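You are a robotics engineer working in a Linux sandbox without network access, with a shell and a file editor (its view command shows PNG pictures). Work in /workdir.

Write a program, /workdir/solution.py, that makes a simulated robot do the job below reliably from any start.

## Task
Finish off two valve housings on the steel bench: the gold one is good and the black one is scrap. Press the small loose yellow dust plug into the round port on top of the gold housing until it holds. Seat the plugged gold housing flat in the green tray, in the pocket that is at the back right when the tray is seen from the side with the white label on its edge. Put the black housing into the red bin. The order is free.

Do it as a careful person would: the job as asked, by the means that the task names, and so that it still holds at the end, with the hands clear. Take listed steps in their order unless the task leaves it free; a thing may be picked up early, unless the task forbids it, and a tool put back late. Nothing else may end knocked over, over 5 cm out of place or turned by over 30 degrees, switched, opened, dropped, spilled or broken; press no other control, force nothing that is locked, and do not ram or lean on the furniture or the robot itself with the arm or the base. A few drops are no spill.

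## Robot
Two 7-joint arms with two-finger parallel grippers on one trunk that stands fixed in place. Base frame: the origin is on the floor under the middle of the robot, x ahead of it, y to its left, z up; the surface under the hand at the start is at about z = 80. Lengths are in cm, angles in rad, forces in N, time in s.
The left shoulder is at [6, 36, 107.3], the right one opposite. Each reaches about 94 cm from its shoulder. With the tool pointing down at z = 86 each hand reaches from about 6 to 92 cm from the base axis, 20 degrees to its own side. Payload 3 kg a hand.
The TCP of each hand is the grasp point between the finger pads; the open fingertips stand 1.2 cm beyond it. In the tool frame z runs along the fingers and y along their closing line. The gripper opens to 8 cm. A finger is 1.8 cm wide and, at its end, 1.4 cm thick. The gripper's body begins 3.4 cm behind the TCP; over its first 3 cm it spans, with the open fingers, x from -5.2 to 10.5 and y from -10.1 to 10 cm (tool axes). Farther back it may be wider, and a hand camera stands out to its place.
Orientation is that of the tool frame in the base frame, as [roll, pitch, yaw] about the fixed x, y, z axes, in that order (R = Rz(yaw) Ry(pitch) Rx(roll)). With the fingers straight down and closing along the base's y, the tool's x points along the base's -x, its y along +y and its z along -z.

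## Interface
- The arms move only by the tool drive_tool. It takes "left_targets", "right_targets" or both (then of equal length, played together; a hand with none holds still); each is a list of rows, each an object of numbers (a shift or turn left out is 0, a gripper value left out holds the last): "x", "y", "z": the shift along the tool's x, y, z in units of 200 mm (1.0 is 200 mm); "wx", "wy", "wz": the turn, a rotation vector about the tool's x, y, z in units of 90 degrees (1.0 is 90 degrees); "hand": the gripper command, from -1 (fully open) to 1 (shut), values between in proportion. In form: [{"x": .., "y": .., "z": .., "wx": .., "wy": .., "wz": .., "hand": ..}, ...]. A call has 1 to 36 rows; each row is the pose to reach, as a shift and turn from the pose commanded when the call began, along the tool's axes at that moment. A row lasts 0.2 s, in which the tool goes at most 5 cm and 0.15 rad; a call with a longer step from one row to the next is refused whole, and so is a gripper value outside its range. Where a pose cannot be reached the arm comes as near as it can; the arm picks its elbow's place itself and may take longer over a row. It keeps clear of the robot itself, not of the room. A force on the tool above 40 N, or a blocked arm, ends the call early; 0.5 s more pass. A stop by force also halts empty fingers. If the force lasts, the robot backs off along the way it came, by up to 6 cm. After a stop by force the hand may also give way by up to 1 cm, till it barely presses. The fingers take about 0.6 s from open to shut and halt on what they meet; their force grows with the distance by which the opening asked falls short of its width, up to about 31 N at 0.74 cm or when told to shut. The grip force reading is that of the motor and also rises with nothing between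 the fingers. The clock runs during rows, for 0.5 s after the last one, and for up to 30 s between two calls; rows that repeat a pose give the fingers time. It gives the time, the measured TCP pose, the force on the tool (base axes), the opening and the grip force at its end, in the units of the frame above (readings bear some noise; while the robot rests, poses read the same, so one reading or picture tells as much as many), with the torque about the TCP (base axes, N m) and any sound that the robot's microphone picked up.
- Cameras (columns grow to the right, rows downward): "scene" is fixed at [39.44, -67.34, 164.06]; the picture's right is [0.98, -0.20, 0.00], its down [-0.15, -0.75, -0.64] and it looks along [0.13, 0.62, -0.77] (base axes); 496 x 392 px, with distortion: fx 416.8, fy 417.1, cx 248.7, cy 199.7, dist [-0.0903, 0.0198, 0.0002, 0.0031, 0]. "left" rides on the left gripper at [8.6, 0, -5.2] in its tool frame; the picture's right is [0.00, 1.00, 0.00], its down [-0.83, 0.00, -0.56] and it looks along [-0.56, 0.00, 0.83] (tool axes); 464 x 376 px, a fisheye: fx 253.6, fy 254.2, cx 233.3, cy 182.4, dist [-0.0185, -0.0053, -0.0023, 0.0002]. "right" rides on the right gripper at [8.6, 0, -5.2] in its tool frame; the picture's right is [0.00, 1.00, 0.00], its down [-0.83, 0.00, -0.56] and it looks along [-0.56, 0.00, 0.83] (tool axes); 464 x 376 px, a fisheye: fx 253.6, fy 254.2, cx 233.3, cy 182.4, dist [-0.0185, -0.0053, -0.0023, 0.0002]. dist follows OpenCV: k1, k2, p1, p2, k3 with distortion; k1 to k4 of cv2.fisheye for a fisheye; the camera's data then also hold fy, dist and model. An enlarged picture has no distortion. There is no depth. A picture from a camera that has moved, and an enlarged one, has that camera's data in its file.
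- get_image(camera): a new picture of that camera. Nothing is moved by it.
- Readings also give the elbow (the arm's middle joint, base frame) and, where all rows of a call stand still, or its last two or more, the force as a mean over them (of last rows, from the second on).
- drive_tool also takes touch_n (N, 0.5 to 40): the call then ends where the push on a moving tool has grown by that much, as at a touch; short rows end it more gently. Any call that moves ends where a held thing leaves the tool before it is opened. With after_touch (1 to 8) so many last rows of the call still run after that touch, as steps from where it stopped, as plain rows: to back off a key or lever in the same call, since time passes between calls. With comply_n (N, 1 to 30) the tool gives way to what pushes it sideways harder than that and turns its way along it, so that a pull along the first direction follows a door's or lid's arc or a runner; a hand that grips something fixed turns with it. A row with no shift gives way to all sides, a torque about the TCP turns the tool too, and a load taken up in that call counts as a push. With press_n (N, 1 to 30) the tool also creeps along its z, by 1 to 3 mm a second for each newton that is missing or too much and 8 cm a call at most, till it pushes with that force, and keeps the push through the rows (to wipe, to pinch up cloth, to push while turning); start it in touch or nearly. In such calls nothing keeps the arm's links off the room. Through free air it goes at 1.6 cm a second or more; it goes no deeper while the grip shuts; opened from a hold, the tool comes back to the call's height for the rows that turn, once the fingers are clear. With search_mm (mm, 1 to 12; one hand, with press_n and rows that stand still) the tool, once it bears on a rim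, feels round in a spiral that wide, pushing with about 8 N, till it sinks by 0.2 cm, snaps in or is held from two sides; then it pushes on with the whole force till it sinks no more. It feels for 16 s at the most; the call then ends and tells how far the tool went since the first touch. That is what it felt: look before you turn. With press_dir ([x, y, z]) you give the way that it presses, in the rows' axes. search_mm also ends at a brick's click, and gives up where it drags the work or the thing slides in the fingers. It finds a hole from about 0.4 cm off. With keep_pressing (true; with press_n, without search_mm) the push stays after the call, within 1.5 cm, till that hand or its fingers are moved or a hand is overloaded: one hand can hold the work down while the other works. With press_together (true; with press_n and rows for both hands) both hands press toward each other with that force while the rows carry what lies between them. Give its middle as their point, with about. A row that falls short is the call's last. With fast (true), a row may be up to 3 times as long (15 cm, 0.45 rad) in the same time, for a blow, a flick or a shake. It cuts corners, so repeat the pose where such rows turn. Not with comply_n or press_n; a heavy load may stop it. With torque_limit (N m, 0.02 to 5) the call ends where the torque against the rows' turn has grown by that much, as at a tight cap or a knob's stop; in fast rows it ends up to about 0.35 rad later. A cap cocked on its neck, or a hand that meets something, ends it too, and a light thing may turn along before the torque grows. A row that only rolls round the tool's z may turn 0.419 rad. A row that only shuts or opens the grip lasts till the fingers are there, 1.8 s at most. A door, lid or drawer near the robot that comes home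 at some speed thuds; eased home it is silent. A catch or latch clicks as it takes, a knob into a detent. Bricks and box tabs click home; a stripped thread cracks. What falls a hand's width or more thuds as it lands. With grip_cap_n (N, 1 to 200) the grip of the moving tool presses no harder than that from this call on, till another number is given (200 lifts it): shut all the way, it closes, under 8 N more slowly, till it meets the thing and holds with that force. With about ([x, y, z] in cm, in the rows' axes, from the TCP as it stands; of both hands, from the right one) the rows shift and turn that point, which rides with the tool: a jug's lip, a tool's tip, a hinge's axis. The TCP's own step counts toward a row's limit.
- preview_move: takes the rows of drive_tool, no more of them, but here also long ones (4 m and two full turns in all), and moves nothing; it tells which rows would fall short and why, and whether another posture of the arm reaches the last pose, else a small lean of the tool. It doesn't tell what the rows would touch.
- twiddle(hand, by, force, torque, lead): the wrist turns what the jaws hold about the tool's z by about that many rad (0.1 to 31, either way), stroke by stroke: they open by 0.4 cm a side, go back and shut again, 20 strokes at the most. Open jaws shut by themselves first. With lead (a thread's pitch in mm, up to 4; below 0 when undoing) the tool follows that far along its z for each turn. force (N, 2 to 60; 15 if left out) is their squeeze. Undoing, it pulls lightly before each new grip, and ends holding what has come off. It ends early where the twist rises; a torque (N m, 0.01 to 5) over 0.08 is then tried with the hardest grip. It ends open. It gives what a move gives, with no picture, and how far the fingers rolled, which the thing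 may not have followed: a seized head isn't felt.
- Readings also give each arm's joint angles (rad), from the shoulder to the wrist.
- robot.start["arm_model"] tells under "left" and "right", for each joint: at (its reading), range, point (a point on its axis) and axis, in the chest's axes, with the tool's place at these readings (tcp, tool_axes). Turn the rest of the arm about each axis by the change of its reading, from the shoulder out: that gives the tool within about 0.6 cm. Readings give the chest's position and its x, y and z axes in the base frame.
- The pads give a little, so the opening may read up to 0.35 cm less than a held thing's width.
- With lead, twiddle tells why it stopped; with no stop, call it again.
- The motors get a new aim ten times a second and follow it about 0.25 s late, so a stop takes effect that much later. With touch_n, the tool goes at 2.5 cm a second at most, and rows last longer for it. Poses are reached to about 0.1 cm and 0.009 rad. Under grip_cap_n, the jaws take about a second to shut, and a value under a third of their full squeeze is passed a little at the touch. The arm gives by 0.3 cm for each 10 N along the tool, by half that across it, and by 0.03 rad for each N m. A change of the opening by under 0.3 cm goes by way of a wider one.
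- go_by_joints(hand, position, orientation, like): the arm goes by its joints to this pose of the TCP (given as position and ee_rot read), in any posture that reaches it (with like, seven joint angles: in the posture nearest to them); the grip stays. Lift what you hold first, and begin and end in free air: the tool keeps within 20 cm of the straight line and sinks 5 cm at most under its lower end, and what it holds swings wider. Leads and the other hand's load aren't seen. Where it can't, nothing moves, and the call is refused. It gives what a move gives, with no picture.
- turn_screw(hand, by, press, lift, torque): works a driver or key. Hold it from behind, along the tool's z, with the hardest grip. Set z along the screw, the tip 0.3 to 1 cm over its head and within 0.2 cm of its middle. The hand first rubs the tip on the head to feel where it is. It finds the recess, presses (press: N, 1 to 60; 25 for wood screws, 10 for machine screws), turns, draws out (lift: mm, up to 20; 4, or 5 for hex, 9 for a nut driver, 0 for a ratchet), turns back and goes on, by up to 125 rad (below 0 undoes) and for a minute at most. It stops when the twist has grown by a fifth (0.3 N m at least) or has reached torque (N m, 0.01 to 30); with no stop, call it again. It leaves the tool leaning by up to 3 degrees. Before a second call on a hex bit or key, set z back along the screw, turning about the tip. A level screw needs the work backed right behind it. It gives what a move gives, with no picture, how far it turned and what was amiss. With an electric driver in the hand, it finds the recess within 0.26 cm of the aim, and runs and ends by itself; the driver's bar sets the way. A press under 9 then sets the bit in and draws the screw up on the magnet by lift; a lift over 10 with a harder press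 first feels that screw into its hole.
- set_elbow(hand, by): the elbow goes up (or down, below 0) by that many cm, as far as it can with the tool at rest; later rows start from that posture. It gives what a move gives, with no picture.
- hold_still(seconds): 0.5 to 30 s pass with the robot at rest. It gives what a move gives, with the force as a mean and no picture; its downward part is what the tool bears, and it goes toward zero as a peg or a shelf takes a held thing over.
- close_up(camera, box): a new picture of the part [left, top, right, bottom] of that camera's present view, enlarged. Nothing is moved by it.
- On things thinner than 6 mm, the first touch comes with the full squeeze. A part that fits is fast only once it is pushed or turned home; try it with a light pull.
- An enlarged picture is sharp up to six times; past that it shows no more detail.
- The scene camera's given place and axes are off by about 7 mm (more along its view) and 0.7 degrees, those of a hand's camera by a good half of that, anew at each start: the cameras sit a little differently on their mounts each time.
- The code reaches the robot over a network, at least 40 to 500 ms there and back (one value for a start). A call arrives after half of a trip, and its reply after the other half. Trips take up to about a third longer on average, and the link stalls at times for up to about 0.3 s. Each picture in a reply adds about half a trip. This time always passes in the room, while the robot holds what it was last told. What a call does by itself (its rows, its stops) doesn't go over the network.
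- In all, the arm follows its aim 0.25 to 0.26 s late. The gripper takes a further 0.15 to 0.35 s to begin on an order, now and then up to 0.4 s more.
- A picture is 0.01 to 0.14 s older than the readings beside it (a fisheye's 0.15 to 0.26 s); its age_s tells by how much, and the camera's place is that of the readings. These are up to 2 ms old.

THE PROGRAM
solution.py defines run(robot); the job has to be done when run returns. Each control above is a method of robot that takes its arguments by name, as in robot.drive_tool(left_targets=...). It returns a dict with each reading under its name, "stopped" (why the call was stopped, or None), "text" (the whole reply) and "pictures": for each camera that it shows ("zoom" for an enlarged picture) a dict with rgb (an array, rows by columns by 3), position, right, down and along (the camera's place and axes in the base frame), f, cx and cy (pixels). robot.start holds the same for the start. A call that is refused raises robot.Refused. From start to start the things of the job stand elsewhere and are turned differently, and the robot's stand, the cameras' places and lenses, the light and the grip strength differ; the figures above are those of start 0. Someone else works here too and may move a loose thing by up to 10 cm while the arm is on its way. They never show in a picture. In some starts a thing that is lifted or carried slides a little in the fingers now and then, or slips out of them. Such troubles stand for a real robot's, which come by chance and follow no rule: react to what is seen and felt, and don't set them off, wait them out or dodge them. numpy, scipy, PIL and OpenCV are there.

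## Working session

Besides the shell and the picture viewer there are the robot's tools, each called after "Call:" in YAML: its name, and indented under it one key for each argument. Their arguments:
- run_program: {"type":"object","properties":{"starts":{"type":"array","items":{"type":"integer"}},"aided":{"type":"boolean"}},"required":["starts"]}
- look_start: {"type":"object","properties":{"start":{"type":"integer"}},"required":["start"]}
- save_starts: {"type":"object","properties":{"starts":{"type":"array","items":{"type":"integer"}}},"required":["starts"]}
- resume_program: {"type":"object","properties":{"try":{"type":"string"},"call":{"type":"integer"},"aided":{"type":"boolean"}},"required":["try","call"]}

Start 0 reads:
time_s: 0.0
left_position: [59.64, 20.27, 118.32]
left_ee_rot: [-3.141, 0.0, 3.141]
left_force: [0.8, 0.4, -0.8]
left_wrist_torque: [0.05, 0.01, 0.02]
left_gripper_width: 8.01
left_grip_force: 0.0
left_joint angles: [0.199, -0.014, 0.086, 1.794, 0.002, 1.36, 0.284]
left_elbow: [13.3, 33.56, 139.04]
right_position: [64.2, -20.59, 121.49]
right_ee_rot: [-3.141, 0.0, -3.141]
right_force: [-0.2, -1.1, -0.3]
right_wrist_torque: [0.03, -0.02, -0.03]
right_gripper_width: 7.98
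right_grip_force: 0.1
right_joint angles: [0.182, 0.136, 0.086, 1.527, -0.012, 1.478, 0.267]
right_elbow: [18.11, -33.1, 137.42]
chest position: [-0.01, -0.0, 107.29]
chest axes: [[1.0, -0.0002, 0.0], [0.0002, 1.0, 0.0], [0.0, 0.0, 1.0]]
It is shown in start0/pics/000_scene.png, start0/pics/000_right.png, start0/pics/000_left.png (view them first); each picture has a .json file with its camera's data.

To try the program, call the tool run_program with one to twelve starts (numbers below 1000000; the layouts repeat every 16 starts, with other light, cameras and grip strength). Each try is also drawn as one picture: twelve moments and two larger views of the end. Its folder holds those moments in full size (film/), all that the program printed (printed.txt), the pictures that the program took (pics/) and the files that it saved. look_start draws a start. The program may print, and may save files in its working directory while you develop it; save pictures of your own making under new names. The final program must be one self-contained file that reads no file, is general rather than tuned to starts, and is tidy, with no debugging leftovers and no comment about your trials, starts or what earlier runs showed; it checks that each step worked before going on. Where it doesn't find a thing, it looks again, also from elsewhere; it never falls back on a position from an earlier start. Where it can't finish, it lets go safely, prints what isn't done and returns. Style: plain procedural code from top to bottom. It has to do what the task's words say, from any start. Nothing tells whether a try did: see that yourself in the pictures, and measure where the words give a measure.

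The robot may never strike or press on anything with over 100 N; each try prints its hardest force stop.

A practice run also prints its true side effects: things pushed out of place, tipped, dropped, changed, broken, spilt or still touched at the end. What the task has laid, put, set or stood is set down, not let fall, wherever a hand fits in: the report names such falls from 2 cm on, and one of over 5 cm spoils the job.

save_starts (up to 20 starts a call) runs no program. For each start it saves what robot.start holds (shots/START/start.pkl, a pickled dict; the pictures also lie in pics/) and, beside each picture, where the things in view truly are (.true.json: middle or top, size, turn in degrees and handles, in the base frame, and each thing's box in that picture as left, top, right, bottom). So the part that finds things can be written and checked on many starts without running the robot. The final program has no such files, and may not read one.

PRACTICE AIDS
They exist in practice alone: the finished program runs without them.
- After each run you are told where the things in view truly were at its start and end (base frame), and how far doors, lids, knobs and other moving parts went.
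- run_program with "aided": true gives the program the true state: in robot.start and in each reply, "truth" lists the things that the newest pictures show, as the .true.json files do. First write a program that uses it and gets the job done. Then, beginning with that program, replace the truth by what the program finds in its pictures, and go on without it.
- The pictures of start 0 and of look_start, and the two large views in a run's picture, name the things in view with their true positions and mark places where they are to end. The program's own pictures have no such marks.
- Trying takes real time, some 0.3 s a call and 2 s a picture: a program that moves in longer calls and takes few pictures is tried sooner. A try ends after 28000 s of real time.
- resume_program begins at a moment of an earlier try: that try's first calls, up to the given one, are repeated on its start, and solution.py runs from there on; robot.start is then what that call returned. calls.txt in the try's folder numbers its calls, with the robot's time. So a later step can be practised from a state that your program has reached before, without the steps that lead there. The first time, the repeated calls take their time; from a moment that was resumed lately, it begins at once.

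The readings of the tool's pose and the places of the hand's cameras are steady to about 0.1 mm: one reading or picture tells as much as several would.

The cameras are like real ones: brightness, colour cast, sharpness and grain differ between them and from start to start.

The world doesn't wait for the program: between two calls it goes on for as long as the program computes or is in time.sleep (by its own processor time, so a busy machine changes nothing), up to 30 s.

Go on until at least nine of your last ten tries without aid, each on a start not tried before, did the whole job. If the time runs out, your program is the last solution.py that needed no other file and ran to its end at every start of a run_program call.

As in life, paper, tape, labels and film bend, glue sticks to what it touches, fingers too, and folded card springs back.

```bash
cd /workdir; ls -laR . | head -50; cat start0/pics/*.json; nproc; python3 -c "import cv2, scipy, numpy; print(cv2.__version__, scipy.__version__, numpy.__version__)"; pip list 2>/dev/null
```

```text
.:
total 16
drwxr-xr-x  4 agent agent 4096 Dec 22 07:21 .
drwxr-xr-x 22 root  root  4096 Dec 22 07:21 ..
drwxr-xr-x  2 agent agent 4096 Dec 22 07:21 pics
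drwxr-xr-x  3 agent agent 4096 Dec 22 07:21 start0

./pics:
total 8
drwxr-xr-x 2 agent agent 4096 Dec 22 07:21 .
drwxr-xr-x 4 agent agent 4096 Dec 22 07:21 ..

./start0:
total 12
drwxr-xr-x 3 agent agent 4096 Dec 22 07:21 .
drwxr-xr-x 4 agent agent 4096 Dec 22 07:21 ..
drwxr-xr-x 2 agent agent 4096 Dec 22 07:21 pics

./start0/pics:
total 792
drwxr-xr-x 2 agent agent   4096 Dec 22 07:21 .
drwxr-xr-x 3 agent agent   4096 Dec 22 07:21 ..
-rw-r--r-- 1 agent agent    269 Jan  1  1970 000_left.json
-rw-r--r-- 1 agent agent 234505 Jan  1  1970 000_left.png
-rw-r--r-- 1 agent agent    271 Jan  1  1970 000_right.json
-rw-r--r-- 1 agent agent 266303 Jan  1  1970 000_right.png
-rw-r--r-- 1 agent agent    275 Jan  1  1970 000_scene.json
-rw-r--r-- 1 agent agent 279053 Jan  1  1970 000_scene.png
{"position": [51.13, 20.28, 123.5], "right": [-0.0007, 1.0, 0.0007], "down": [0.8272, 0.0001, 0.5619], "along": [0.5619, 0.001, -0.8272], "f": 253.6, "cx": 233.3, "cy": 182.4, "fy": 254.2, "dist": [-0.0185, -0.0053, -0.0023, 0.0002], "model": "fisheye", "age_s": 0.185}{"position": [55.61, -20.69, 126.7], "right": [-0.0007, 1.0, 0.0009], "down": [0.8272, 0.0001, 0.5619], "along": [0.5619, 0.0012, -0.8272], "f": 253.6, "cx": 233.3, "cy": 182.4, "fy": 254.2, "dist": [-0.0185, -0.0053, -0.0023, 0.0002], "model": "fisheye", "age_s": 0.227}{"position": [39.44, -67.34, 164.06], "right": [0.9799, -0.1996, 0.0], "down": [-0.1538, -0.7549, -0.6375], "along": [0.1273, 0.6247, -0.7705], "f": 416.8, "cx": 248.7, "cy": 199.7, "fy": 417.1, "dist": [-0.0903, 0.0198, 0.0002, 0.0031, 0], "model": "radial", "age_s": 0.051}2
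4.12.0 1.16.1 2.3.5
```

View /workdir/start0/pics/000_scene.png

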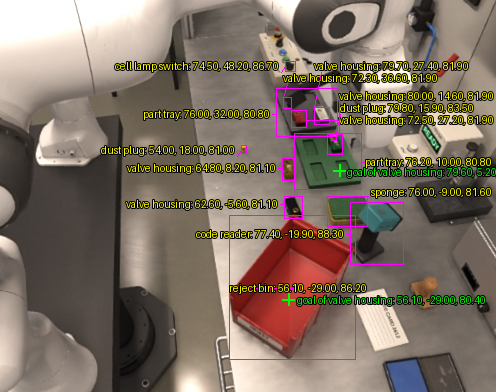

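View /workdir/start0/pics/000_right.png

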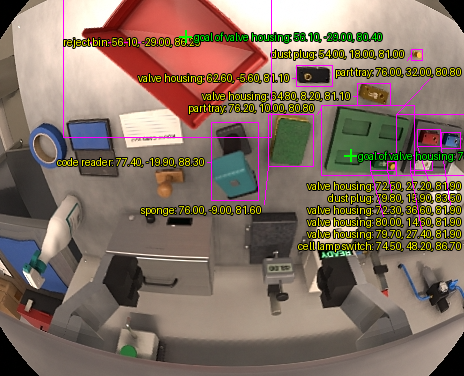

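View /workdir/start0/pics/000_left.png

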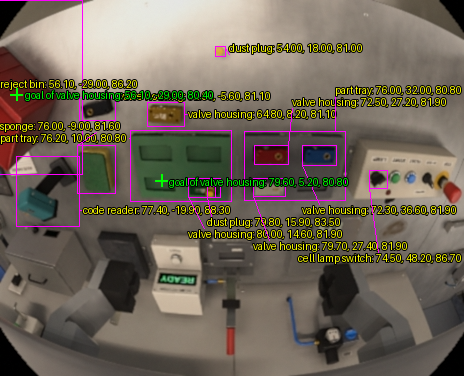

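Call:
save_starts:
  starts: [0,1,2,3,4,5,6,7,8,9,10,11,12,13,14,15]

```text
shots/0: start.pkl, pics/000_scene.true.json, pics/000_right.true.json, pics/000_left.true.json
shots/1: start.pkl, pics/000_scene.true.json, pics/000_right.true.json, pics/000_left.true.json
shots/2: start.pkl, pics/000_scene.true.json, pics/000_right.true.json, pics/000_left.true.json
shots/3: start.pkl, pics/000_scene.true.json, pics/000_right.true.json, pics/000_left.true.json
shots/4: start.pkl, pics/000_scene.true.json, pics/000_right.true.json, pics/000_left.true.json
shots/5: start.pkl, pics/000_scene.true.json, pics/000_right.true.json, pics/000_left.true.json
shots/6: start.pkl, pics/000_scene.true.json, pics/000_right.true.json, pics/000_left.true.json
shots/7: start.pkl, pics/000_scene.true.json, pics/000_right.true.json, pics/000_left.true.json
shots/8: start.pkl, pics/000_scene.true.json, pics/000_right.true.json, pics/000_left.true.json
shots/9: start.pkl, pics/000_scene.true.json, pics/000_right.true.json, pics/000_left.true.json
shots/10: start.pkl, pics/000_scene.true.json, pics/000_right.true.json, pics/000_left.true.json
shots/11: start.pkl, pics/000_scene.true.json, pics/000_right.true.json, pics/000_left.true.json
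shots/12: start.pkl, pics/000_scene.true.json, pics/000_right.true.json, pics/000_left.true.json
shots/13: start.pkl, pics/000_scene.true.json, pics/000_right.true.json, pics/000_left.true.json
shots/14: start.pkl, pics/000_scene.true.json, pics/000_right.true.json, pics/000_left.true.json
shots/15: start.pkl, pics/000_scene.true.json, pics/000_right.true.json, pics/000_left.true.json
```

```bash
cd /workdir; ls -R shots/0; python3 -c "
import json,pickle
for c in ['scene','left','right']:
    d=json.load(open(f'shots/0/pics/000_{c}.true.json'))
    print(c, json.dumps(d)[:6000])
    print()
s=pickle.load(open('shots/0/start.pkl','rb'))
for k,v in s.items():
    if k!='pictures': print(k, repr(v)[:3000])
for k,v in s['pictures'].items():
    print(k,{a:(b.shape if a=='rgb' else b) for a,b in v.items()})
"
```

```text
shots/0:
pics
start.pkl

shots/0/pics:
000_left.json
000_left.png
000_left.true.json
000_right.json
000_right.png
000_right.true.json
000_scene.json
000_scene.png
000_scene.true.json
scene {"time_s": 0.0, "things": [{"name": "valve housing", "centre": [64.8, 8.2, 81.1], "size": [6.0, 2.8, 2.2], "yaw": -96.0, "tilt": 0, "foot_top_z": [80.0, 82.2], "box": [282, 158, 295, 180]}, {"name": "green tray fourth pocket", "top": [79.6, 5.2, 80.8], "size": [6.6, 3.4], "yaw": -92.0}, {"name": "valve housing", "centre": [62.6, -5.6, 81.1], "size": [6.0, 2.8, 2.1], "yaw": 95.0, "tilt": 0, "foot_top_z": [80.0, 82.1], "box": [284, 196, 302, 218]}, {"name": "reject bin", "top": [56.1, -29.0, 80.4], "size": [13.6, 22.1], "yaw": -45.0}, {"name": "code reader", "centre": [77.4, -19.9, 88.3], "size": [9.3, 5.5, 16.6], "yaw": -160.0, "tilt": 0, "foot_top_z": [80.0, 96.6], "box": [350, 202, 403, 264]}, {"name": "dust plug", "centre": [54.0, 18.0, 81.0], "size": [1.5, 1.5, 2.1],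 "yaw": -90.0, "tilt": 0, "foot_top_z": [80.0, 82.1], "box": [241, 145, 246, 153]}, {"name": "reject bin", "centre": [56.1, -29.0, 86.2], "size": [15.0, 23.5, 12.5], "yaw": -45.0, "tilt": 0, "foot_top_z": [80.0, 92.5], "handles": [[48.0, -37.1, 86.5]], "box": [229, 215, 355, 359]}, {"name": "valve housing", "centre": [72.5, 27.2, 81.9], "size": [6.0, 2.8, 2.2], "yaw": -89.0, "tilt": 0, "foot_top_z": [80.8, 83.0], "box": [291, 110, 306, 127]}, {"name": "dust plug", "centre": [79.8, 15.9, 83.5], "size": [1.5, 1.5, 2.1], "yaw": -92.0, "tilt": 0, "foot_top_z": [82.4, 84.5], "box": [331, 133, 336, 140]}, {"name": "valve housing", "centre": [72.3, 36.6, 81.9], "size": [6.0, 2.8, 2.2], "yaw": -89.0, "tilt": 0, "foot_top_z": [80.8, 83.0], "box": [283, 97, 291, 108]}, {"name": "valve housing", "centre": [80.0, 14.6, 81.9], "size": [6.0, 2.8, 2.2], "yaw": -92.0, "tilt": 0, "foot_top_z": [80.8, 83.0], "box": [327, 134, 342, 154]}, {"name": "valve housing", "centre": [79.7, 27.4, 81.9], "size": [6.0, 2.8, 2.2], "yaw": -89.0, "tilt": 0, "foot_top_z": [80.8, 83.0], "box": [314, 107, 329, 124]}, {"name": "part tray", "centre": [76.2, 10.0, 80.8], "size": [19.0, 14.4, 1.6], "yaw": -92.0, "tilt": 0, "foot_top_z": [80.0, 81.6], "box": [294, 133, 361, 189]}, {"name": "part tray", "centre": [76.0, 32.0, 80.8], "size": [19.0, 14.4, 1.6], "yaw": -89.0, "tilt": 0, "foot_top_z": [80.0, 81.6], "box": [276, 88, 337, 136]}, {"name": "sponge", "centre": [76.0, -9.0, 81.6], "corners": [[80.8, -6.5, 80.3], [71.9, -5.6, 80.3], [71.2, -11.5, 80.3], [80.1, -12.5, 82.9]], "top_z": 83.2, "box": [327, 196, 367, 226]}, {"name": "cell lamp switch", "centre": [74.5, 48.2, 86.7], "handles": [[74.5, 48.2, 87.4]], "moves": "turns", "axis": [0.0, 0.0, -1.0], "pivot": [74.5, 48.2, 85.5], "now": 90.0, "shut_open":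 [0.0, 90.0], "box": [285, 61, 295, 71]}]}

left {"time_s": 0.0, "things": [{"name": "valve housing", "centre": [64.8, 8.2, 81.1], "size": [6.0, 2.8, 2.2], "yaw": -96.0, "tilt": 0, "foot_top_z": [80.0, 82.2], "box": [147, 102, 184, 126]}, {"name": "green tray fourth pocket", "top": [79.6, 5.2, 80.8], "size": [6.6, 3.4], "yaw": -92.0}, {"name": "valve housing", "centre": [62.6, -5.6, 81.1], "size": [6.0, 2.8, 2.1], "yaw": 95.0, "tilt": 0, "foot_top_z": [80.0, 82.1], "box": [79, 97, 115, 120]}, {"name": "reject bin", "top": [56.1, -29.0, 80.4], "size": [13.6, 22.1], "yaw": -45.0}, {"name": "code reader", "centre": [77.4, -19.9, 88.3], "size": [9.3, 5.5, 16.6], "yaw": -160.0, "tilt": 0, "foot_top_z": [80.0, 96.6], "box": [16, 156, 79, 226]}, {"name": "dust plug", "centre": [54.0, 18.0, 81.0], "size": [1.5, 1.5, 2.1], "yaw": -90.0, "tilt": 0, "foot_top_z": [80.0, 82.1], "box": [215, 46, 225, 56]}, {"name": "reject bin", "centre": [56.1, -29.0, 86.2], "size": [15.0, 23.5, 12.5], "yaw": -45.0, "tilt": 0, "foot_top_z": [80.0, 92.5], "handles": [[48.0, -37.1, 86.5]], "box": [-44, 0, 82, 174]}, {"name": "valve housing", "centre": [72.5, 27.2, 81.9], "size": [6.0, 2.8, 2.2], "yaw": -89.0, "tilt": 0, "foot_top_z": [80.8, 83.0], "box": [254, 145, 288, 164]}, {"name": "dust plug", "centre": [79.8, 15.9, 83.5], "size": [1.5, 1.5, 2.1], "yaw": -92.0, "tilt": 0, "foot_top_z": [82.4, 84.5], "box": [207, 186, 215, 197]}, {"name": "valve housing", "centre": [72.3, 36.6, 81.9], "size": [6.0, 2.8, 2.2], "yaw": -89.0, "tilt": 0, "foot_top_z": [80.8, 83.0], "box": [302, 145, 336, 165]}, {"name": "valve housing", "centre": [80.0, 14.6, 81.9], "size": [6.0, 2.8, 2.2], "yaw": -92.0, "tilt": 0, "foot_top_z": [80.8, 83.0], "box": [188, 178, 220, 197]}, {"name": "valve housing", "centre": [79.7, 27.4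, 81.9], "size": [6.0, 2.8, 2.2], "yaw": -89.0, "tilt": 0, "foot_top_z": [80.8, 83.0], "box": [253, 178, 285, 196]}, {"name": "part tray", "centre": [76.2, 10.0, 80.8], "size": [19.0, 14.4, 1.6], "yaw": -92.0, "tilt": 0, "foot_top_z": [80.0, 81.6], "box": [130, 130, 231, 201]}, {"name": "part tray", "centre": [76.0, 32.0, 80.8], "size": [19.0, 14.4, 1.6], "yaw": -89.0, "tilt": 0, "foot_top_z": [80.0, 81.6], "box": [244, 131, 345, 200]}, {"name": "sponge", "centre": [76.0, -9.0, 81.6], "corners": [[80.8, -6.5, 80.3], [71.9, -5.6, 80.3], [71.2, -11.5, 80.3], [80.1, -12.5, 82.9]], "top_z": 83.2, "box": [77, 145, 115, 193]}, {"name": "cell lamp switch", "centre": [74.5, 48.2, 86.7], "handles": [[74.5, 48.2, 87.4]], "moves": "turns", "axis": [0.0, 0.0, -1.0], "pivot": [74.5, 48.2, 85.5], "now": 90.0, "shut_open": [0.0, 90.0], "box": [369, 170, 387, 188]}]}

right {"time_s": 0.0, "things": [{"name": "valve housing", "centre": [64.8, 8.2, 81.1], "size": [6.0, 2.8, 2.2], "yaw": -96.0, "tilt": 0, "foot_top_z": [80.0, 82.2], "box": [357, 83, 390, 105]}, {"name": "green tray fourth pocket", "top": [79.6, 5.2, 80.8], "size": [6.6, 3.4], "yaw": -92.0}, {"name": "valve housing", "centre": [62.6, -5.6, 81.1], "size": [6.0, 2.8, 2.1], "yaw": 95.0, "tilt": 0, "foot_top_z": [80.0, 82.1], "box": [296, 65, 332, 86]}, {"name": "reject bin", "top": [56.1, -29.0, 80.4], "size": [13.6, 22.1], "yaw": -45.0}, {"name": "code reader", "centre": [77.4, -19.9, 88.3], "size": [9.3, 5.5, 16.6], "yaw": -160.0, "tilt": 0, "foot_top_z": [80.0, 96.6], "box": [211, 122, 258, 200]}, {"name": "dust plug", "centre": [54.0, 18.0, 81.0], "size": [1.5, 1.5, 2.1], "yaw": -90.0, "tilt": 0, "foot_top_z": [80.0, 82.1], "box": [411, 49, 422, 60]}, {"name": "reject bin", "centre": [56.1, -29.0, 86.2], "size": [15.0, 23.5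, 12.5], "yaw": -45.0, "tilt": 0, "foot_top_z": [80.0, 92.5], "handles": [[48.0, -37.1, 86.5]], "box": [63, -54, 271, 137]}, {"name": "valve housing", "centre": [72.5, 27.2, 81.9], "size": [6.0, 2.8, 2.2], "yaw": -89.0, "tilt": 0, "foot_top_z": [80.8, 83.0], "box": [417, 129, 440, 146]}, {"name": "dust plug", "centre": [79.8, 15.9, 83.5], "size": [1.5, 1.5, 2.1], "yaw": -92.0, "tilt": 0, "foot_top_z": [82.4, 84.5], "box": [387, 161, 395, 170]}, {"name": "valve housing", "centre": [72.3, 36.6, 81.9], "size": [6.0, 2.8, 2.2], "yaw": -89.0, "tilt": 0, "foot_top_z": [80.8, 83.0], "box": [441, 132, 460, 148]}, {"name": "valve housing", "centre": [80.0, 14.6, 81.9], "size": [6.0, 2.8, 2.2], "yaw": -92.0, "tilt": 0, "foot_top_z": [80.8, 83.0], "box": [370, 153, 396, 170]}, {"name": "valve housing", "centre": [79.7, 27.4, 81.9], "size": [6.0, 2.8, 2.2], "yaw": -89.0, "tilt": 0, "foot_top_z": [80.8, 83.0], "box": [410, 155, 432, 170]}, {"name": "part tray", "centre": [76.2, 10.0, 80.8], "size": [19.0, 14.4, 1.6], "yaw": -92.0, "tilt": 0, "foot_top_z": [80.0, 81.6], "box": [321, 105, 414, 175]}, {"name": "part tray", "centre": [76.0, 32.0, 80.8], "size": [19.0, 14.4, 1.6], "yaw": -89.0, "tilt": 0, "foot_top_z": [80.0, 81.6], "box": [396, 114, 465, 175]}, {"name": "sponge", "centre": [76.0, -9.0, 81.6], "corners": [[80.8, -6.5, 80.3], [71.9, -5.6, 80.3], [71.2, -11.5, 80.3], [80.1, -12.5, 82.9]], "top_z": 83.2, "box": [268, 114, 313, 166]}, {"name": "cell lamp switch", "centre": [74.5, 48.2, 86.7], "handles": [[74.5, 48.2, 87.4]], "moves": "turns", "axis": [0.0, 0.0, -1.0], "pivot": [74.5, 48.2, 85.5], "now": 90.0, "shut_open": [0.0, 90.0], "box": [474, 152, 485, 165]}]}

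stopped None
text 'time_s: 0.0\nleft_position: [59.64, 20.27, 118.32]\nleft_ee_rot: [-3.141, 0.0, 3.141]\nleft_force: [0.8, 0.4, -0.8]\nleft_wrist_torque: [0.05, 0.01, 0.02]\nleft_gripper_width: 8.01\nleft_grip_force: 0.0\nleft_joint angles: [0.199, -0.014, 0.086, 1.794, 0.002, 1.36, 0.284]\nleft_elbow: [13.3, 33.56, 139.04]\nright_position: [64.2, -20.59, 121.49]\nright_ee_rot: [-3.141, 0.0, -3.141]\nright_force: [-0.2, -1.1, -0.3]\nright_wrist_torque: [0.03, -0.02, -0.03]\nright_gripper_width: 7.98\nright_grip_force: 0.1\nright_joint angles: [0.182, 0.136, 0.086, 1.527, -0.012, 1.478, 0.267]\nright_elbow: [18.11, -33.1, 137.42]\nchest position: [-0.01, -0.0, 107.29]\nchest axes: [[1.0, -0.0002, 0.0], [0.0002, 1.0, 0.0], [0.0, 0.0, 1.0]]'
time_s 0.0
left_position [59.64, 20.27, 118.32]
left_ee_rot [-3.141, 0.0, 3.141]
left_force [0.8, 0.4, -0.8]
left_wrist_torque [0.05, 0.01, 0.02]
left_gripper_width 8.01
left_grip_force 0.0
left_joint angles [0.199, -0.014, 0.086, 1.794, 0.002, 1.36, 0.284]
left_elbow [13.3, 33.56, 139.04]
right_position [64.2, -20.59, 121.49]
right_ee_rot [-3.141, 0.0, -3.141]
right_force [-0.2, -1.1, -0.3]
right_wrist_torque [0.03, -0.02, -0.03]
right_gripper_width 7.98
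right_grip_force 0.1
right_joint angles [0.182, 0.136, 0.086, 1.527, -0.012, 1.478, 0.267]
right_elbow [18.11, -33.1, 137.42]
chest position [-0.01, -0.0, 107.29]
chest axes [[1.0, -0.0002, 0.0], [0.0002, 1.0, 0.0], [0.0, 0.0, 1.0]]
arm_model {'left': {'at': [0.19897, -0.01344, 0.0857, 1.7949, 0.00105, 1.35979, 0.28414], 'range': [[-2.86234, 2.86234], [-1.72788, 1.72788], [-2.86234, 2.86234], [0.10472, 3.03687], [-2.86234, 2.86234], [-0.57596, 3.12414], [-3.64774, 2.07694]], 'point': [[6.0, 36.0, 0.0], [6.0, 36.0, 0.0], [5.59, 36.08, 31.6], [13.5, 33.77, 31.71], [51.2, 22.74, 31.74], [51.2, 22.74, 31.74], [59.65, 20.27, 21.04]], 'axis': [[0.0, 0.0, -1.0], [0.1976, 0.9803, 0.0], [0.0131, -0.0026, -0.9999], [0.2807, 0.9598, 0.0011], [-0.9386, 0.2743, 0.2093], [0.2805, 0.9599, 0.0001], [-0.0001, 0.0, 1.0]], 'slides': [False, False, False, False, False, False, False], 'tcp': [59.65, 20.27, 11.04], 'tool_axes': [[-1.0, 0.0002, -0.0001], [0.0002, 1.0, 0.0], [0.0001, 0.0, -1.0]]}, 'right': {'at': [0.18082, 0.13561, 0.085, 1.52751, -0.01152, 1.47899, 0.26634], 'range': [[-2.86234, 2.86234], [-1.72788, 1.72788], [-2.86234, 2.86234], [0.10472, 3.03687], [-2.86234, 2.86234], [-0.57596, 3.12414], [-3.64774, 2.07694]], 'point': [[6.0, -36.0, 0.0], [6.0, -36.0, 0.0], [10.2, -35.23, 31.31], [18.09, -33.08, 30.2], [55.73, -22.91, 34.9], [55.73, -22.91, 34.9], [64.22, -20.6, 24.2]], 'axis': [[0.0, 0.0, 1.0], [-0.1799, 0.9837, 0.0], [0.1329, 0.0243, 0.9908], [-0.262, 0.965, 0.0115], [0.9607, 0.2619, -0.0916], [-0.263, 0.9648, 0.0], [0.0001, 0.0, -1.0]], 'slides': [False, False, False, False, False, False, False], 'tcp': [64.22, -20.6, 14.2], 'tool_axes': [[-1.0, 0.0002, -0.0001], [0.0002, 1.0, 0.0], [0.0001, 0.0, -1.0]]}}
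scene {'position': array([ 39.44, -67.34, 164.06]), 'right': array([ 0.9799, -0.1996,  0.    ]), 'down': array([-0.1538, -0.7549, -0.6375]), 'along': array([ 0.1273,  0.6247, -0.7705]), 'f': 416.8, 'cx': 248.7, 'cy': 199.7, 'fy': 417.1, 'dist': array([-0.0903,  0.0198,  0.0002,  0.0031,  0.    ]), 'model': 'radial', 'age_s': 0.051, 'rgb': (392, 496, 3)}
right {'position': array([ 55.61, -20.69, 126.7 ]), 'right': array([-7.e-04,  1.e+00,  9.e-04]), 'down': array([8.272e-01, 1.000e-04, 5.619e-01]), 'along': array([ 0.5619,  0.0012, -0.8272]), 'f': 253.6, 'cx': 233.3, 'cy': 182.4, 'fy': 254.2, 'dist': array([-0.0185, -0.0053, -0.0023,  0.0002]), 'model': 'fisheye', 'age_s': 0.227, 'rgb': (376, 464, 3)}
left {'position': array([ 51.13,  20.28, 123.5 ]), 'right': array([-7.e-04,  1.e+00,  7.e-04]), 'down': array([8.272e-01, 1.000e-04, 5.619e-01]), 'along': array([ 0.5619,  0.001 , -0.8272]), 'f': 253.6, 'cx': 233.3, 'cy': 182.4, 'fy': 254.2, 'dist': array([-0.0185, -0.0053, -0.0023,  0.0002]), 'model': 'fisheye', 'age_s': 0.185, 'rgb': (376, 464, 3)}
```

```bash
cd /workdir; mkdir -p view; cat > mont.py <<'E'
import pickle,sys,cv2,numpy as np
for cam in ['scene','left','right']:
  for g in range(2):
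    ims=[]
    for s in range(g*8,g*8+8):
        d=pickle.load(open(f'shots/{s}/start.pkl','rb'))
        im=d['pictures'][cam]['rgb'].copy()
        cv2.putText(im,str(s),(5,25),0,0.9,(255,255,0),2)
        ims.append(im)
    h=max(i.shape[0] for i in ims);w=max(i.shape[1] for i in ims)
    ims=[np.pad(i,((0,h-i.shape[0]),(0,w-i.shape[1]),(0,0))) for i in ims]
    m=np.vstack([np.hstack(ims[:4]),np.hstack(ims[4:])])
    cv2.imwrite(f'view/m_{cam}{g}.png',m[...,::-1])
E
python3 mont.py
python3 - <<'E'
import json,pickle
for s in range(16):
    d=pickle.load(open(f'/workdir/shots/{s}/start.pkl','rb'))
    print('==',s,d['left_position'],d['left_ee_rot'],d['right_position'],d['chest position'],d['pictures']['scene']['position'],d['pictures']['scene']['along'],d['pictures']['scene']['f'],d['pictures']['left']['f'],d['pictures']['left']['rgb'].shape)
    seen=[]
    for c in ['scene','left','right']:
        for t in json.load(open(f'/workdir/shots/{s}/pics/000_{c}.true.json'))['things']:
            k=(t['name'],tuple(t.get('centre',t.get('top'))),t.get('yaw'),tuple(t.get('size',[])))
            if k not in seen: seen.append(k)
    for k in sorted(seen): 
        if k[0]=='valve housing' and k[1][2]>81.5 and s>1: continue
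        print('   ',k)
E
```

```text
== 0 [59.64, 20.27, 118.32] [-3.141, 0.0, 3.141] [64.2, -20.59, 121.49] [-0.01, -0.0, 107.29] [ 39.44 -67.34 164.06] [ 0.1273  0.6247 -0.7705] 416.8 253.6 (376, 464, 3)
    ('cell lamp switch', (74.5, 48.2, 86.7), None, ())
    ('code reader', (77.4, -19.9, 88.3), -160.0, (9.3, 5.5, 16.6))
    ('dust plug', (54.0, 18.0, 81.0), -90.0, (1.5, 1.5, 2.1))
    ('dust plug', (79.8, 15.9, 83.5), -92.0, (1.5, 1.5, 2.1))
    ('green tray fourth pocket', (79.6, 5.2, 80.8), -92.0, (6.6, 3.4))
    ('part tray', (76.0, 32.0, 80.8), -89.0, (19.0, 14.4, 1.6))
    ('part tray', (76.2, 10.0, 80.8), -92.0, (19.0, 14.4, 1.6))
    ('reject bin', (56.1, -29.0, 80.4), -45.0, (13.6, 22.1))
    ('reject bin', (56.1, -29.0, 86.2), -45.0, (15.0, 23.5, 12.5))
    ('sponge', (76.0, -9.0, 81.6), None, ())
    ('valve housing', (62.6, -5.6, 81.1), 95.0, (6.0, 2.8, 2.1))
    ('valve housing', (64.8, 8.2, 81.1), -96.0, (6.0, 2.8, 2.2))
    ('valve housing', (72.3, 36.6, 81.9), -89.0, (6.0, 2.8, 2.2))
    ('valve housing', (72.5, 27.2, 81.9), -89.0, (6.0, 2.8, 2.2))
    ('valve housing', (79.7, 27.4, 81.9), -89.0, (6.0, 2.8, 2.2))
    ('valve housing', (80.0, 14.6, 81.9), -92.0, (6.0, 2.8, 2.2))
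== 1 [62.43, 18.77, 113.95] [3.141, 0.0, -3.142] [52.72, -20.11, 114.79] [0.01, 0.01, 107.29] [ 88.68 -69.84 157.83] [-0.3854  0.5735 -0.7229] 402.6 253.6 (376, 464, 3)
    ('cell lamp switch', (74.5, 48.2, 86.7), None, ())
    ('code reader', (77.4, -19.9, 88.3), -160.0, (9.3, 5.5, 16.6))
    ('dust plug', (54.0, 18.0, 81.0), -90.0, (1.5, 1.5, 2.1))
    ('dust plug', (79.8, 15.9, 83.5), -92.0, (1.5, 1.5, 2.1))
    ('green tray fourth pocket', (79.6, 5.2, 80.8), -92.0, (6.6, 3.4))
    ('part tray', (76.0, 32.0, 80.8), -89.0, (19.0, 14.4, 1.6))
    ('part tray', (76.2, 10.0, 80.8), -92.0, (19.0, 14.4, 1.6))
    ('reject bin', (51.4, -34.2, 80.4), -160.0, (13.6, 22.1))
    ('reject bin', (51.4, -34.2, 86.2), -160.0, (15.0, 23.5, 12.5))
    ('sponge', (76.0, -9.0, 81.6), None, ())
    ('valve housing', (52.0, 0.1, 81.1), 1.0, (6.0, 2.8, 2.1))
    ('valve housing', (63.3, 7.6, 81.1), 12.0, (6.0, 2.8, 2.2))
    ('valve housing', (72.3, 36.6, 81.9), -89.0, (6.0, 2.8, 2.2))
    ('valve housing', (72.5, 27.2, 81.9), -89.0, (6.0, 2.8, 2.2))
    ('valve housing', (79.7, 27.4, 81.9), -89.0, (6.0, 2.8, 2.2))
    ('valve housing', (80.0, 14.6, 81.9), -92.0, (6.0, 2.8, 2.2))
== 2 [55.06, 17.79, 121.91] [-3.142, 0.0, 3.142] [47.05, -25.98, 113.78] [-0.0, 0.01, 107.3] [ 48.97 -95.28 149.69] [ 0.0057  0.7655 -0.6434] 385.3 253.6 (376, 464, 3)
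    ('code reader', (77.4, -24.9, 88.3), -160.0, (9.3, 5.5, 16.6))
    ('dust plug', (54.0, 13.0, 81.0), -90.0, (1.5, 1.5, 2.1))
    ('green tray fourth pocket', (79.6, 0.2, 80.8), -92.0, (6.6, 3.4))
    ('reject bin', (54.9, -44.3, 80.4), -18.0, (13.6, 22.1))
    ('reject bin', (54.9, -44.3, 86.2), -18.0, (15.0, 23.5, 12.5))
    ('sponge', (76.0, -14.0, 81.6), None, ())
    ('valve housing', (51.1, -5.3, 81.1), -134.0, (6.0, 2.8, 2.2))
    ('valve housing', (58.2, -14.6, 81.1), -62.0, (6.0, 2.8, 2.1))
== 3 [50.35, 12.38, 124.02] [3.142, 0.0, 3.142] [50.85, -34.3, 115.53] [0.01, 0.01, 107.31] [106.01  14.04 168.16] [-0.5621 -0.2739 -0.7804] 355.4 253.6 (376, 464, 3)
    ('code reader', (82.4, -24.9, 88.3), -160.0, (9.3, 5.5, 16.6))
    ('dust plug', (59.0, 13.0, 81.0), -90.0, (1.5, 1.5, 2.1))
    ('green tray fourth pocket', (84.6, 0.2, 80.8), -92.0, (6.6, 3.4))
    ('reject bin', (58.8, -40.9, 80.4), -8.0, (13.6, 22.1))
    ('reject bin', (58.8, -40.9, 86.2), -8.0, (15.0, 23.5, 12.5))
    ('valve housing', (54.1, -11.5, 81.1), 70.0, (6.0, 2.8, 2.1))
    ('valve housing', (62.7, -7.0, 81.1), -19.0, (6.0, 2.8, 2.2))
== 4 [61.14, 17.98, 121.8] [-3.141, 0.0, 3.141] [58.77, -34.48, 123.11] [-0.0, -0.01, 107.29] [ 13.42 -72.86 164.41] [ 0.3926  0.5955 -0.7009] 459.0 253.6 (376, 464, 3)
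    ('code reader', (72.4, -19.9, 88.3), -160.0, (9.3, 5.5, 16.6))
    ('dust plug', (49.0, 18.0, 81.0), -90.0, (1.5, 1.5, 2.1))
    ('dust plug', (74.8, 15.9, 83.5), -92.0, (1.5, 1.5, 2.1))
    ('green tray fourth pocket', (74.6, 5.2, 80.8), -92.0, (6.6, 3.4))
    ('part tray', (71.0, 32.0, 80.8), -88.0, (19.0, 14.4, 1.6))
    ('part tray', (71.2, 10.0, 80.8), -92.0, (19.0, 14.4, 1.6))
    ('reject bin', (54.2, -39.5, 80.4), -9.0, (13.6, 22.1))
    ('reject bin', (54.2, -39.5, 86.2), -9.0, (15.0, 23.5, 12.5))
    ('route card', (69.0, -37.0, 80.1), -87.0, (12.7, 7.6, 0.2))
    ('valve housing', (39.4, -0.1, 81.1), -75.0, (6.0, 2.8, 2.1))
    ('valve housing', (55.0, 6.3, 81.1), -44.0, (6.0, 2.8, 2.2))
== 5 [57.19, 19.39, 116.69] [3.141, 0.0, -3.141] [59.81, -28.46, 114.94] [-0.01, 0.0, 107.31] [ 48.33 -83.56 144.77] [ 0.0475  0.7991 -0.5993] 423.6 253.6 (376, 464, 3)
    ('code reader', (82.4, -19.9, 88.3), -160.0, (9.3, 5.5, 16.6))
    ('dust plug', (59.0, 18.0, 81.0), -90.0, (1.5, 1.5, 2.1))
    ('dust plug', (84.8, 15.9, 83.5), -92.0, (1.5, 1.5, 2.1))
    ('green tray fourth pocket', (84.6, 5.2, 80.8), -92.0, (6.6, 3.4))
    ('part tray', (81.0, 32.0, 80.8), -89.0, (19.0, 14.4, 1.6))
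    ('part tray', (81.2, 10.0, 80.8), -92.0, (19.0, 14.4, 1.6))
    ('reject bin', (56.9, -28.3, 80.4), -164.0, (13.6, 22.1))
    ('reject bin', (56.9, -28.3, 86.2), -164.0, (15.0, 23.5, 12.5))
    ('route card', (79.0, -37.0, 80.1), -87.0, (12.7, 7.6, 0.2))
    ('rubber stamp', (90.0, -34.0, 83.9), -86.0, (6.2, 3.2, 7.8))
    ('sponge', (81.0, -9.0, 81.6), None, ())
    ('valve housing', (49.6, 0.8, 81.1), 129.0, (6.0, 2.8, 2.1))
    ('valve housing', (61.6, 7.9, 81.1), 170.0, (6.0, 2.8, 2.2))
== 6 [53.78, 20.38, 120.59] [3.141, 0.0, -3.141] [55.38, -15.64, 120.85] [-0.01, 0.01, 107.27] [ 91.58 -36.38 166.58] [-0.4675  0.3651 -0.805 ] 396.2 253.6 (376, 464, 3)
    ('code reader', (72.4, -14.9, 88.3), -160.0, (9.3, 5.5, 16.6))
    ('dust plug', (49.0, 23.0, 81.0), -90.0, (1.5, 1.5, 2.1))
    ('dust plug', (74.8, 20.9, 83.5), -92.0, (1.5, 1.5, 2.1))
    ('green tray fourth pocket', (74.6, 10.2, 80.8), -92.0, (6.6, 3.4))
    ('part tray', (71.2, 15.0, 80.8), -92.0, (19.0, 14.4, 1.6))
    ('reject bin', (54.0, -23.3, 80.4), 2.0, (13.6, 22.1))
    ('reject bin', (54.0, -23.3, 86.2), 2.0, (15.0, 23.5, 12.5))
    ('sponge', (71.0, -4.0, 81.6), None, ())
    ('valve housing', (39.8, -2.1, 81.1), 43.0, (6.0, 2.8, 2.1))
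    ('valve housing', (59.5, 2.4, 81.1), 107.0, (6.0, 2.8, 2.2))
== 7 [45.97, 24.01, 121.18] [-3.141, 0.0, -3.141] [56.45, -25.69, 117.82] [0.01, 0.0, 107.31] [110.47 -54.61 201.75] [-0.4586  0.3428 -0.8198] 484.9 253.6 (376, 464, 3)
    ('code reader', (77.4, -14.9, 88.3), -160.0, (9.3, 5.5, 16.6))
    ('dust plug', (54.0, 23.0, 81.0), -90.0, (1.5, 1.5, 2.1))
    ('green tray fourth pocket', (79.6, 10.2, 80.8), -92.0, (6.6, 3.4))
    ('reject bin', (51.4, -35.9, 80.4), 113.0, (13.6, 22.1))
    ('reject bin', (51.4, -35.9, 86.2), 113.0, (15.0, 23.5, 12.5))
    ('route card', (74.0, -32.0, 80.1), -87.0, (12.7, 7.6, 0.2))
    ('valve housing', (46.6, 4.4, 81.1), -28.0, (6.0, 2.8, 2.2))
    ('valve housing', (58.4, -1.5, 81.1), 53.0, (6.0, 2.8, 2.1))
== 8 [62.18, 22.03, 116.9] [-3.142, 0.0, 3.142] [49.69, -30.32, 119.65] [-0.0, -0.01, 107.29] [ 80.35 -70.32 165.56] [-0.3161  0.5425 -0.7784] 360.3 253.6 (376, 464, 3)
    ('cell lamp switch', (69.5, 48.2, 86.7), None, ())
    ('code reader', (72.4, -19.9, 88.3), -160.0, (9.3, 5.5, 16.6))
    ('dust plug', (49.0, 18.0, 81.0), -90.0, (1.5, 1.5, 2.1))
    ('dust plug', (74.8, 15.9, 83.5), -92.0, (1.5, 1.5, 2.1))
    ('green tray fourth pocket', (74.6, 5.2, 80.8), -92.0, (6.6, 3.4))
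    ('part tray', (71.0, 32.0, 80.8), -88.0, (19.0, 14.4, 1.6))
    ('part tray', (71.2, 10.0, 80.8), -92.0, (19.0, 14.4, 1.6))
    ('reject bin', (54.6, -40.8, 80.4), 1.0, (13.6, 22.1))
    ('reject bin', (54.6, -40.8, 86.2), 1.0, (15.0, 23.5, 12.5))
    ('start button', (69.5, 53.2, 86.2), None, ())
    ('valve housing', (43.6, 5.7, 81.1), -178.0, (6.0, 2.8, 2.2))
    ('valve housing', (56.5, -9.0, 81.1), 2.0, (6.0, 2.8, 2.1))
== 9 [65.58, 23.79, 124.37] [3.141, 0.0, 3.141] [52.53, -33.97, 121.25] [-0.0, 0.0, 107.32] [101.28 -64.77 148.55] [-0.493   0.6262 -0.604 ] 360.2 253.6 (376, 464, 3)
    ('cell lamp switch', (74.5, 43.2, 86.7), None, ())
    ('code reader', (77.4, -24.9, 88.3), -160.0, (9.3, 5.5, 16.6))
    ('green tray fourth pocket', (79.6, 0.2, 80.8), -92.0, (6.6, 3.4))
    ('part tray', (76.0, 27.0, 80.8), -88.0, (19.0, 14.4, 1.6))
    ('reject bin', (51.4, -31.9, 80.4), -63.0, (13.6, 22.1))
    ('reject bin', (51.4, -31.9, 86.2), -63.0, (15.0, 23.5, 12.5))
    ('valve housing', (52.4, -3.0, 81.1), 72.0, (6.0, 2.8, 2.2))
    ('valve housing', (60.8, -12.8, 81.1), 93.0, (6.0, 2.8, 2.1))
== 10 [47.57, 23.92, 120.35] [3.142, 0.0, 3.142] [52.52, -19.87, 122.27] [-0.01, 0.01, 107.31] [ 98.19 -54.25 148.74] [-0.5166  0.5848 -0.6254] 371.2 253.6 (376, 464, 3)
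    ('code reader', (77.4, -14.9, 88.3), -160.0, (9.3, 5.5, 16.6))
    ('dust plug', (54.0, 23.0, 81.0), -90.0, (1.5, 1.5, 2.1))
    ('green tray fourth pocket', (79.6, 10.2, 80.8), -92.0, (6.6, 3.4))
    ('reject bin', (54.4, -20.5, 80.4), 75.0, (13.6, 22.1))
    ('reject bin', (54.4, -20.5, 86.2), 75.0, (15.0, 23.5, 12.5))
    ('valve housing', (43.8, 12.8, 81.1), 84.0, (6.0, 2.8, 2.2))
    ('valve housing', (45.6, 1.4, 81.1), 155.0, (6.0, 2.8, 2.1))
== 11 [56.91, 30.81, 119.72] [3.141, 0.0, 3.142] [66.92, -19.39, 118.96] [0.01, -0.0, 107.29] [104.9  -43.83 164.3 ] [-0.5554  0.3692 -0.7452] 412.3 253.6 (376, 464, 3)
    ('cell lamp switch', (74.5, 53.2, 86.7), None, ())
    ('code reader', (77.4, -14.9, 88.3), -160.0, (9.3, 5.5, 16.6))
    ('dust plug', (54.0, 23.0, 81.0), -90.0, (1.5, 1.5, 2.1))
    ('dust plug', (79.8, 20.9, 83.5), -92.0, (1.5, 1.5, 2.1))
    ('gauge plunger', (101.5, -5.0, 98.0), None, ())
    ('green tray fourth pocket', (79.6, 10.2, 80.8), -92.0, (6.6, 3.4))
    ('part tray', (76.0, 37.0, 80.8), -89.0, (19.0, 14.4, 1.6))
    ('reject bin', (52.7, -33.2, 80.4), 100.0, (13.6, 22.1))
    ('reject bin', (52.7, -33.2, 86.2), 100.0, (15.0, 23.5, 12.5))
    ('route card', (74.0, -32.0, 80.1), -87.0, (12.7, 7.6, 0.2))
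    ('rubber stamp', (85.0, -29.0, 83.9), -86.0, (6.2, 3.2, 7.8))
    ('sponge', (76.0, -4.0, 81.6), None, ())
    ('valve housing', (58.8, 11.6, 81.1), -164.0, (6.0, 2.8, 2.2))
    ('valve housing', (61.2, 0.9, 81.1), -70.0, (6.0, 2.8, 2.1))
== 12 [63.03, 29.83, 113.59] [3.141, 0.0, 3.142] [48.89, -21.91, 114.74] [0.0, 0.01, 107.31] [ 49.73 -88.45 162.38] [ 0.0187  0.6675 -0.7444] 381.0 253.6 (376, 464, 3)
    ('cell lamp switch', (74.5, 48.2, 86.7), None, ())
    ('code reader', (77.4, -19.9, 88.3), -160.0, (9.3, 5.5, 16.6))
    ('dust plug', (54.0, 18.0, 81.0), -90.0, (1.5, 1.5, 2.1))
    ('dust plug', (79.8, 15.9, 83.5), -92.0, (1.5, 1.5, 2.1))
    ('green tray fourth pocket', (79.6, 5.2, 80.8), -92.0, (6.6, 3.4))
    ('part tray', (76.0, 32.0, 80.8), -89.0, (19.0, 14.4, 1.6))
    ('part tray', (76.2, 10.0, 80.8), -92.0, (19.0, 14.4, 1.6))
    ('reject bin', (59.4, -45.8, 80.4), 9.0, (13.6, 22.1))
    ('reject bin', (59.4, -45.8, 86.2), 9.0, (15.0, 23.5, 12.5))
    ('start button', (74.5, 53.2, 86.2), None, ())
    ('valve housing', (51.9, 6.3, 81.1), 108.0, (6.0, 2.8, 2.2))
    ('valve housing', (58.2, 1.7, 81.1), -67.0, (6.0, 2.8, 2.1))
== 13 [50.09, 14.83, 114.03] [3.142, 0.0, 3.141] [58.99, -24.92, 115.83] [0.0, 0.01, 107.29] [ 84.16 -49.3  169.24] [-0.3175  0.4571 -0.8308] 402.4 253.6 (376, 464, 3)
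    ('code reader', (82.4, -19.9, 88.3), -160.0, (9.3, 5.5, 16.6))
    ('dust plug', (59.0, 18.0, 81.0), -90.0, (1.5, 1.5, 2.1))
    ('green tray fourth pocket', (84.6, 5.2, 80.8), -92.0, (6.6, 3.4))
    ('reject bin', (54.6, -25.7, 80.4), -174.0, (13.6, 22.1))
    ('reject bin', (54.6, -25.7, 86.2), -174.0, (15.0, 23.5, 12.5))
    ('route card', (79.0, -37.0, 80.1), -87.0, (12.7, 7.6, 0.2))
    ('sponge', (81.0, -9.0, 81.6), None, ())
    ('valve housing', (63.4, -6.8, 81.1), 71.0, (6.0, 2.8, 2.1))
    ('valve housing', (69.9, 1.4, 81.1), 72.0, (6.0, 2.8, 2.2))
== 14 [50.92, 25.74, 124.37] [-3.141, 0.0, -3.141] [55.25, -28.04, 117.85] [-0.01, 0.02, 107.29] [ 86.74 -69.78 147.75] [-0.3984  0.697  -0.5962] 340.3 253.6 (376, 464, 3)
    ('code reader', (77.4, -14.9, 88.3), -160.0, (9.3, 5.5, 16.6))
    ('dust plug', (54.0, 23.0, 81.0), -90.0, (1.5, 1.5, 2.1))
    ('green tray fourth pocket', (79.6, 10.2, 80.8), -92.0, (6.6, 3.4))
    ('reject bin', (52.4, -26.2, 80.4), -119.0, (13.6, 22.1))
    ('reject bin', (52.4, -26.2, 86.2), -119.0, (15.0, 23.5, 12.5))
    ('route card', (74.0, -32.0, 80.1), -87.0, (12.7, 7.6, 0.2))
    ('valve housing', (50.8, 4.3, 81.1), 19.0, (6.0, 2.8, 2.2))
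    ('valve housing', (60.0, -2.7, 81.1), -159.0, (6.0, 2.8, 2.1))
== 15 [59.82, 23.64, 122.12] [3.141, 0.0, 3.142] [57.88, -31.16, 117.21] [-0.01, -0.0, 107.33] [ 93.36  -9.07 170.17] [-0.5328  0.0842 -0.842 ] 382.4 253.6 (376, 464, 3)
    ('code reader', (72.4, -19.9, 88.3), -160.0, (9.3, 5.5, 16.6))
    ('dust plug', (49.0, 18.0, 81.0), -90.0, (1.5, 1.5, 2.1))
    ('dust plug', (74.8, 15.9, 83.5), -92.0, (1.5, 1.5, 2.1))
    ('green tray fourth pocket', (74.6, 5.2, 80.8), -92.0, (6.6, 3.4))
    ('part tray', (71.0, 32.0, 80.8), -88.0, (19.0, 14.4, 1.6))
    ('reject bin', (48.3, -22.0, 80.4), 90.0, (13.6, 22.1))
    ('reject bin', (48.3, -22.0, 86.2), 90.0, (15.0, 23.5, 12.5))
    ('route card', (69.0, -37.0, 80.1), -87.0, (12.7, 7.6, 0.2))
    ('rubber stamp', (80.0, -34.0, 83.9), -86.0, (6.2, 3.2, 7.8))
    ('sponge', (71.0, -9.0, 81.6), None, ())
    ('valve housing', (39.8, -9.2, 81.1), 109.0, (6.0, 2.8, 2.1))
    ('valve housing', (47.0, 1.1, 81.1), 14.0, (6.0, 2.8, 2.2))
```

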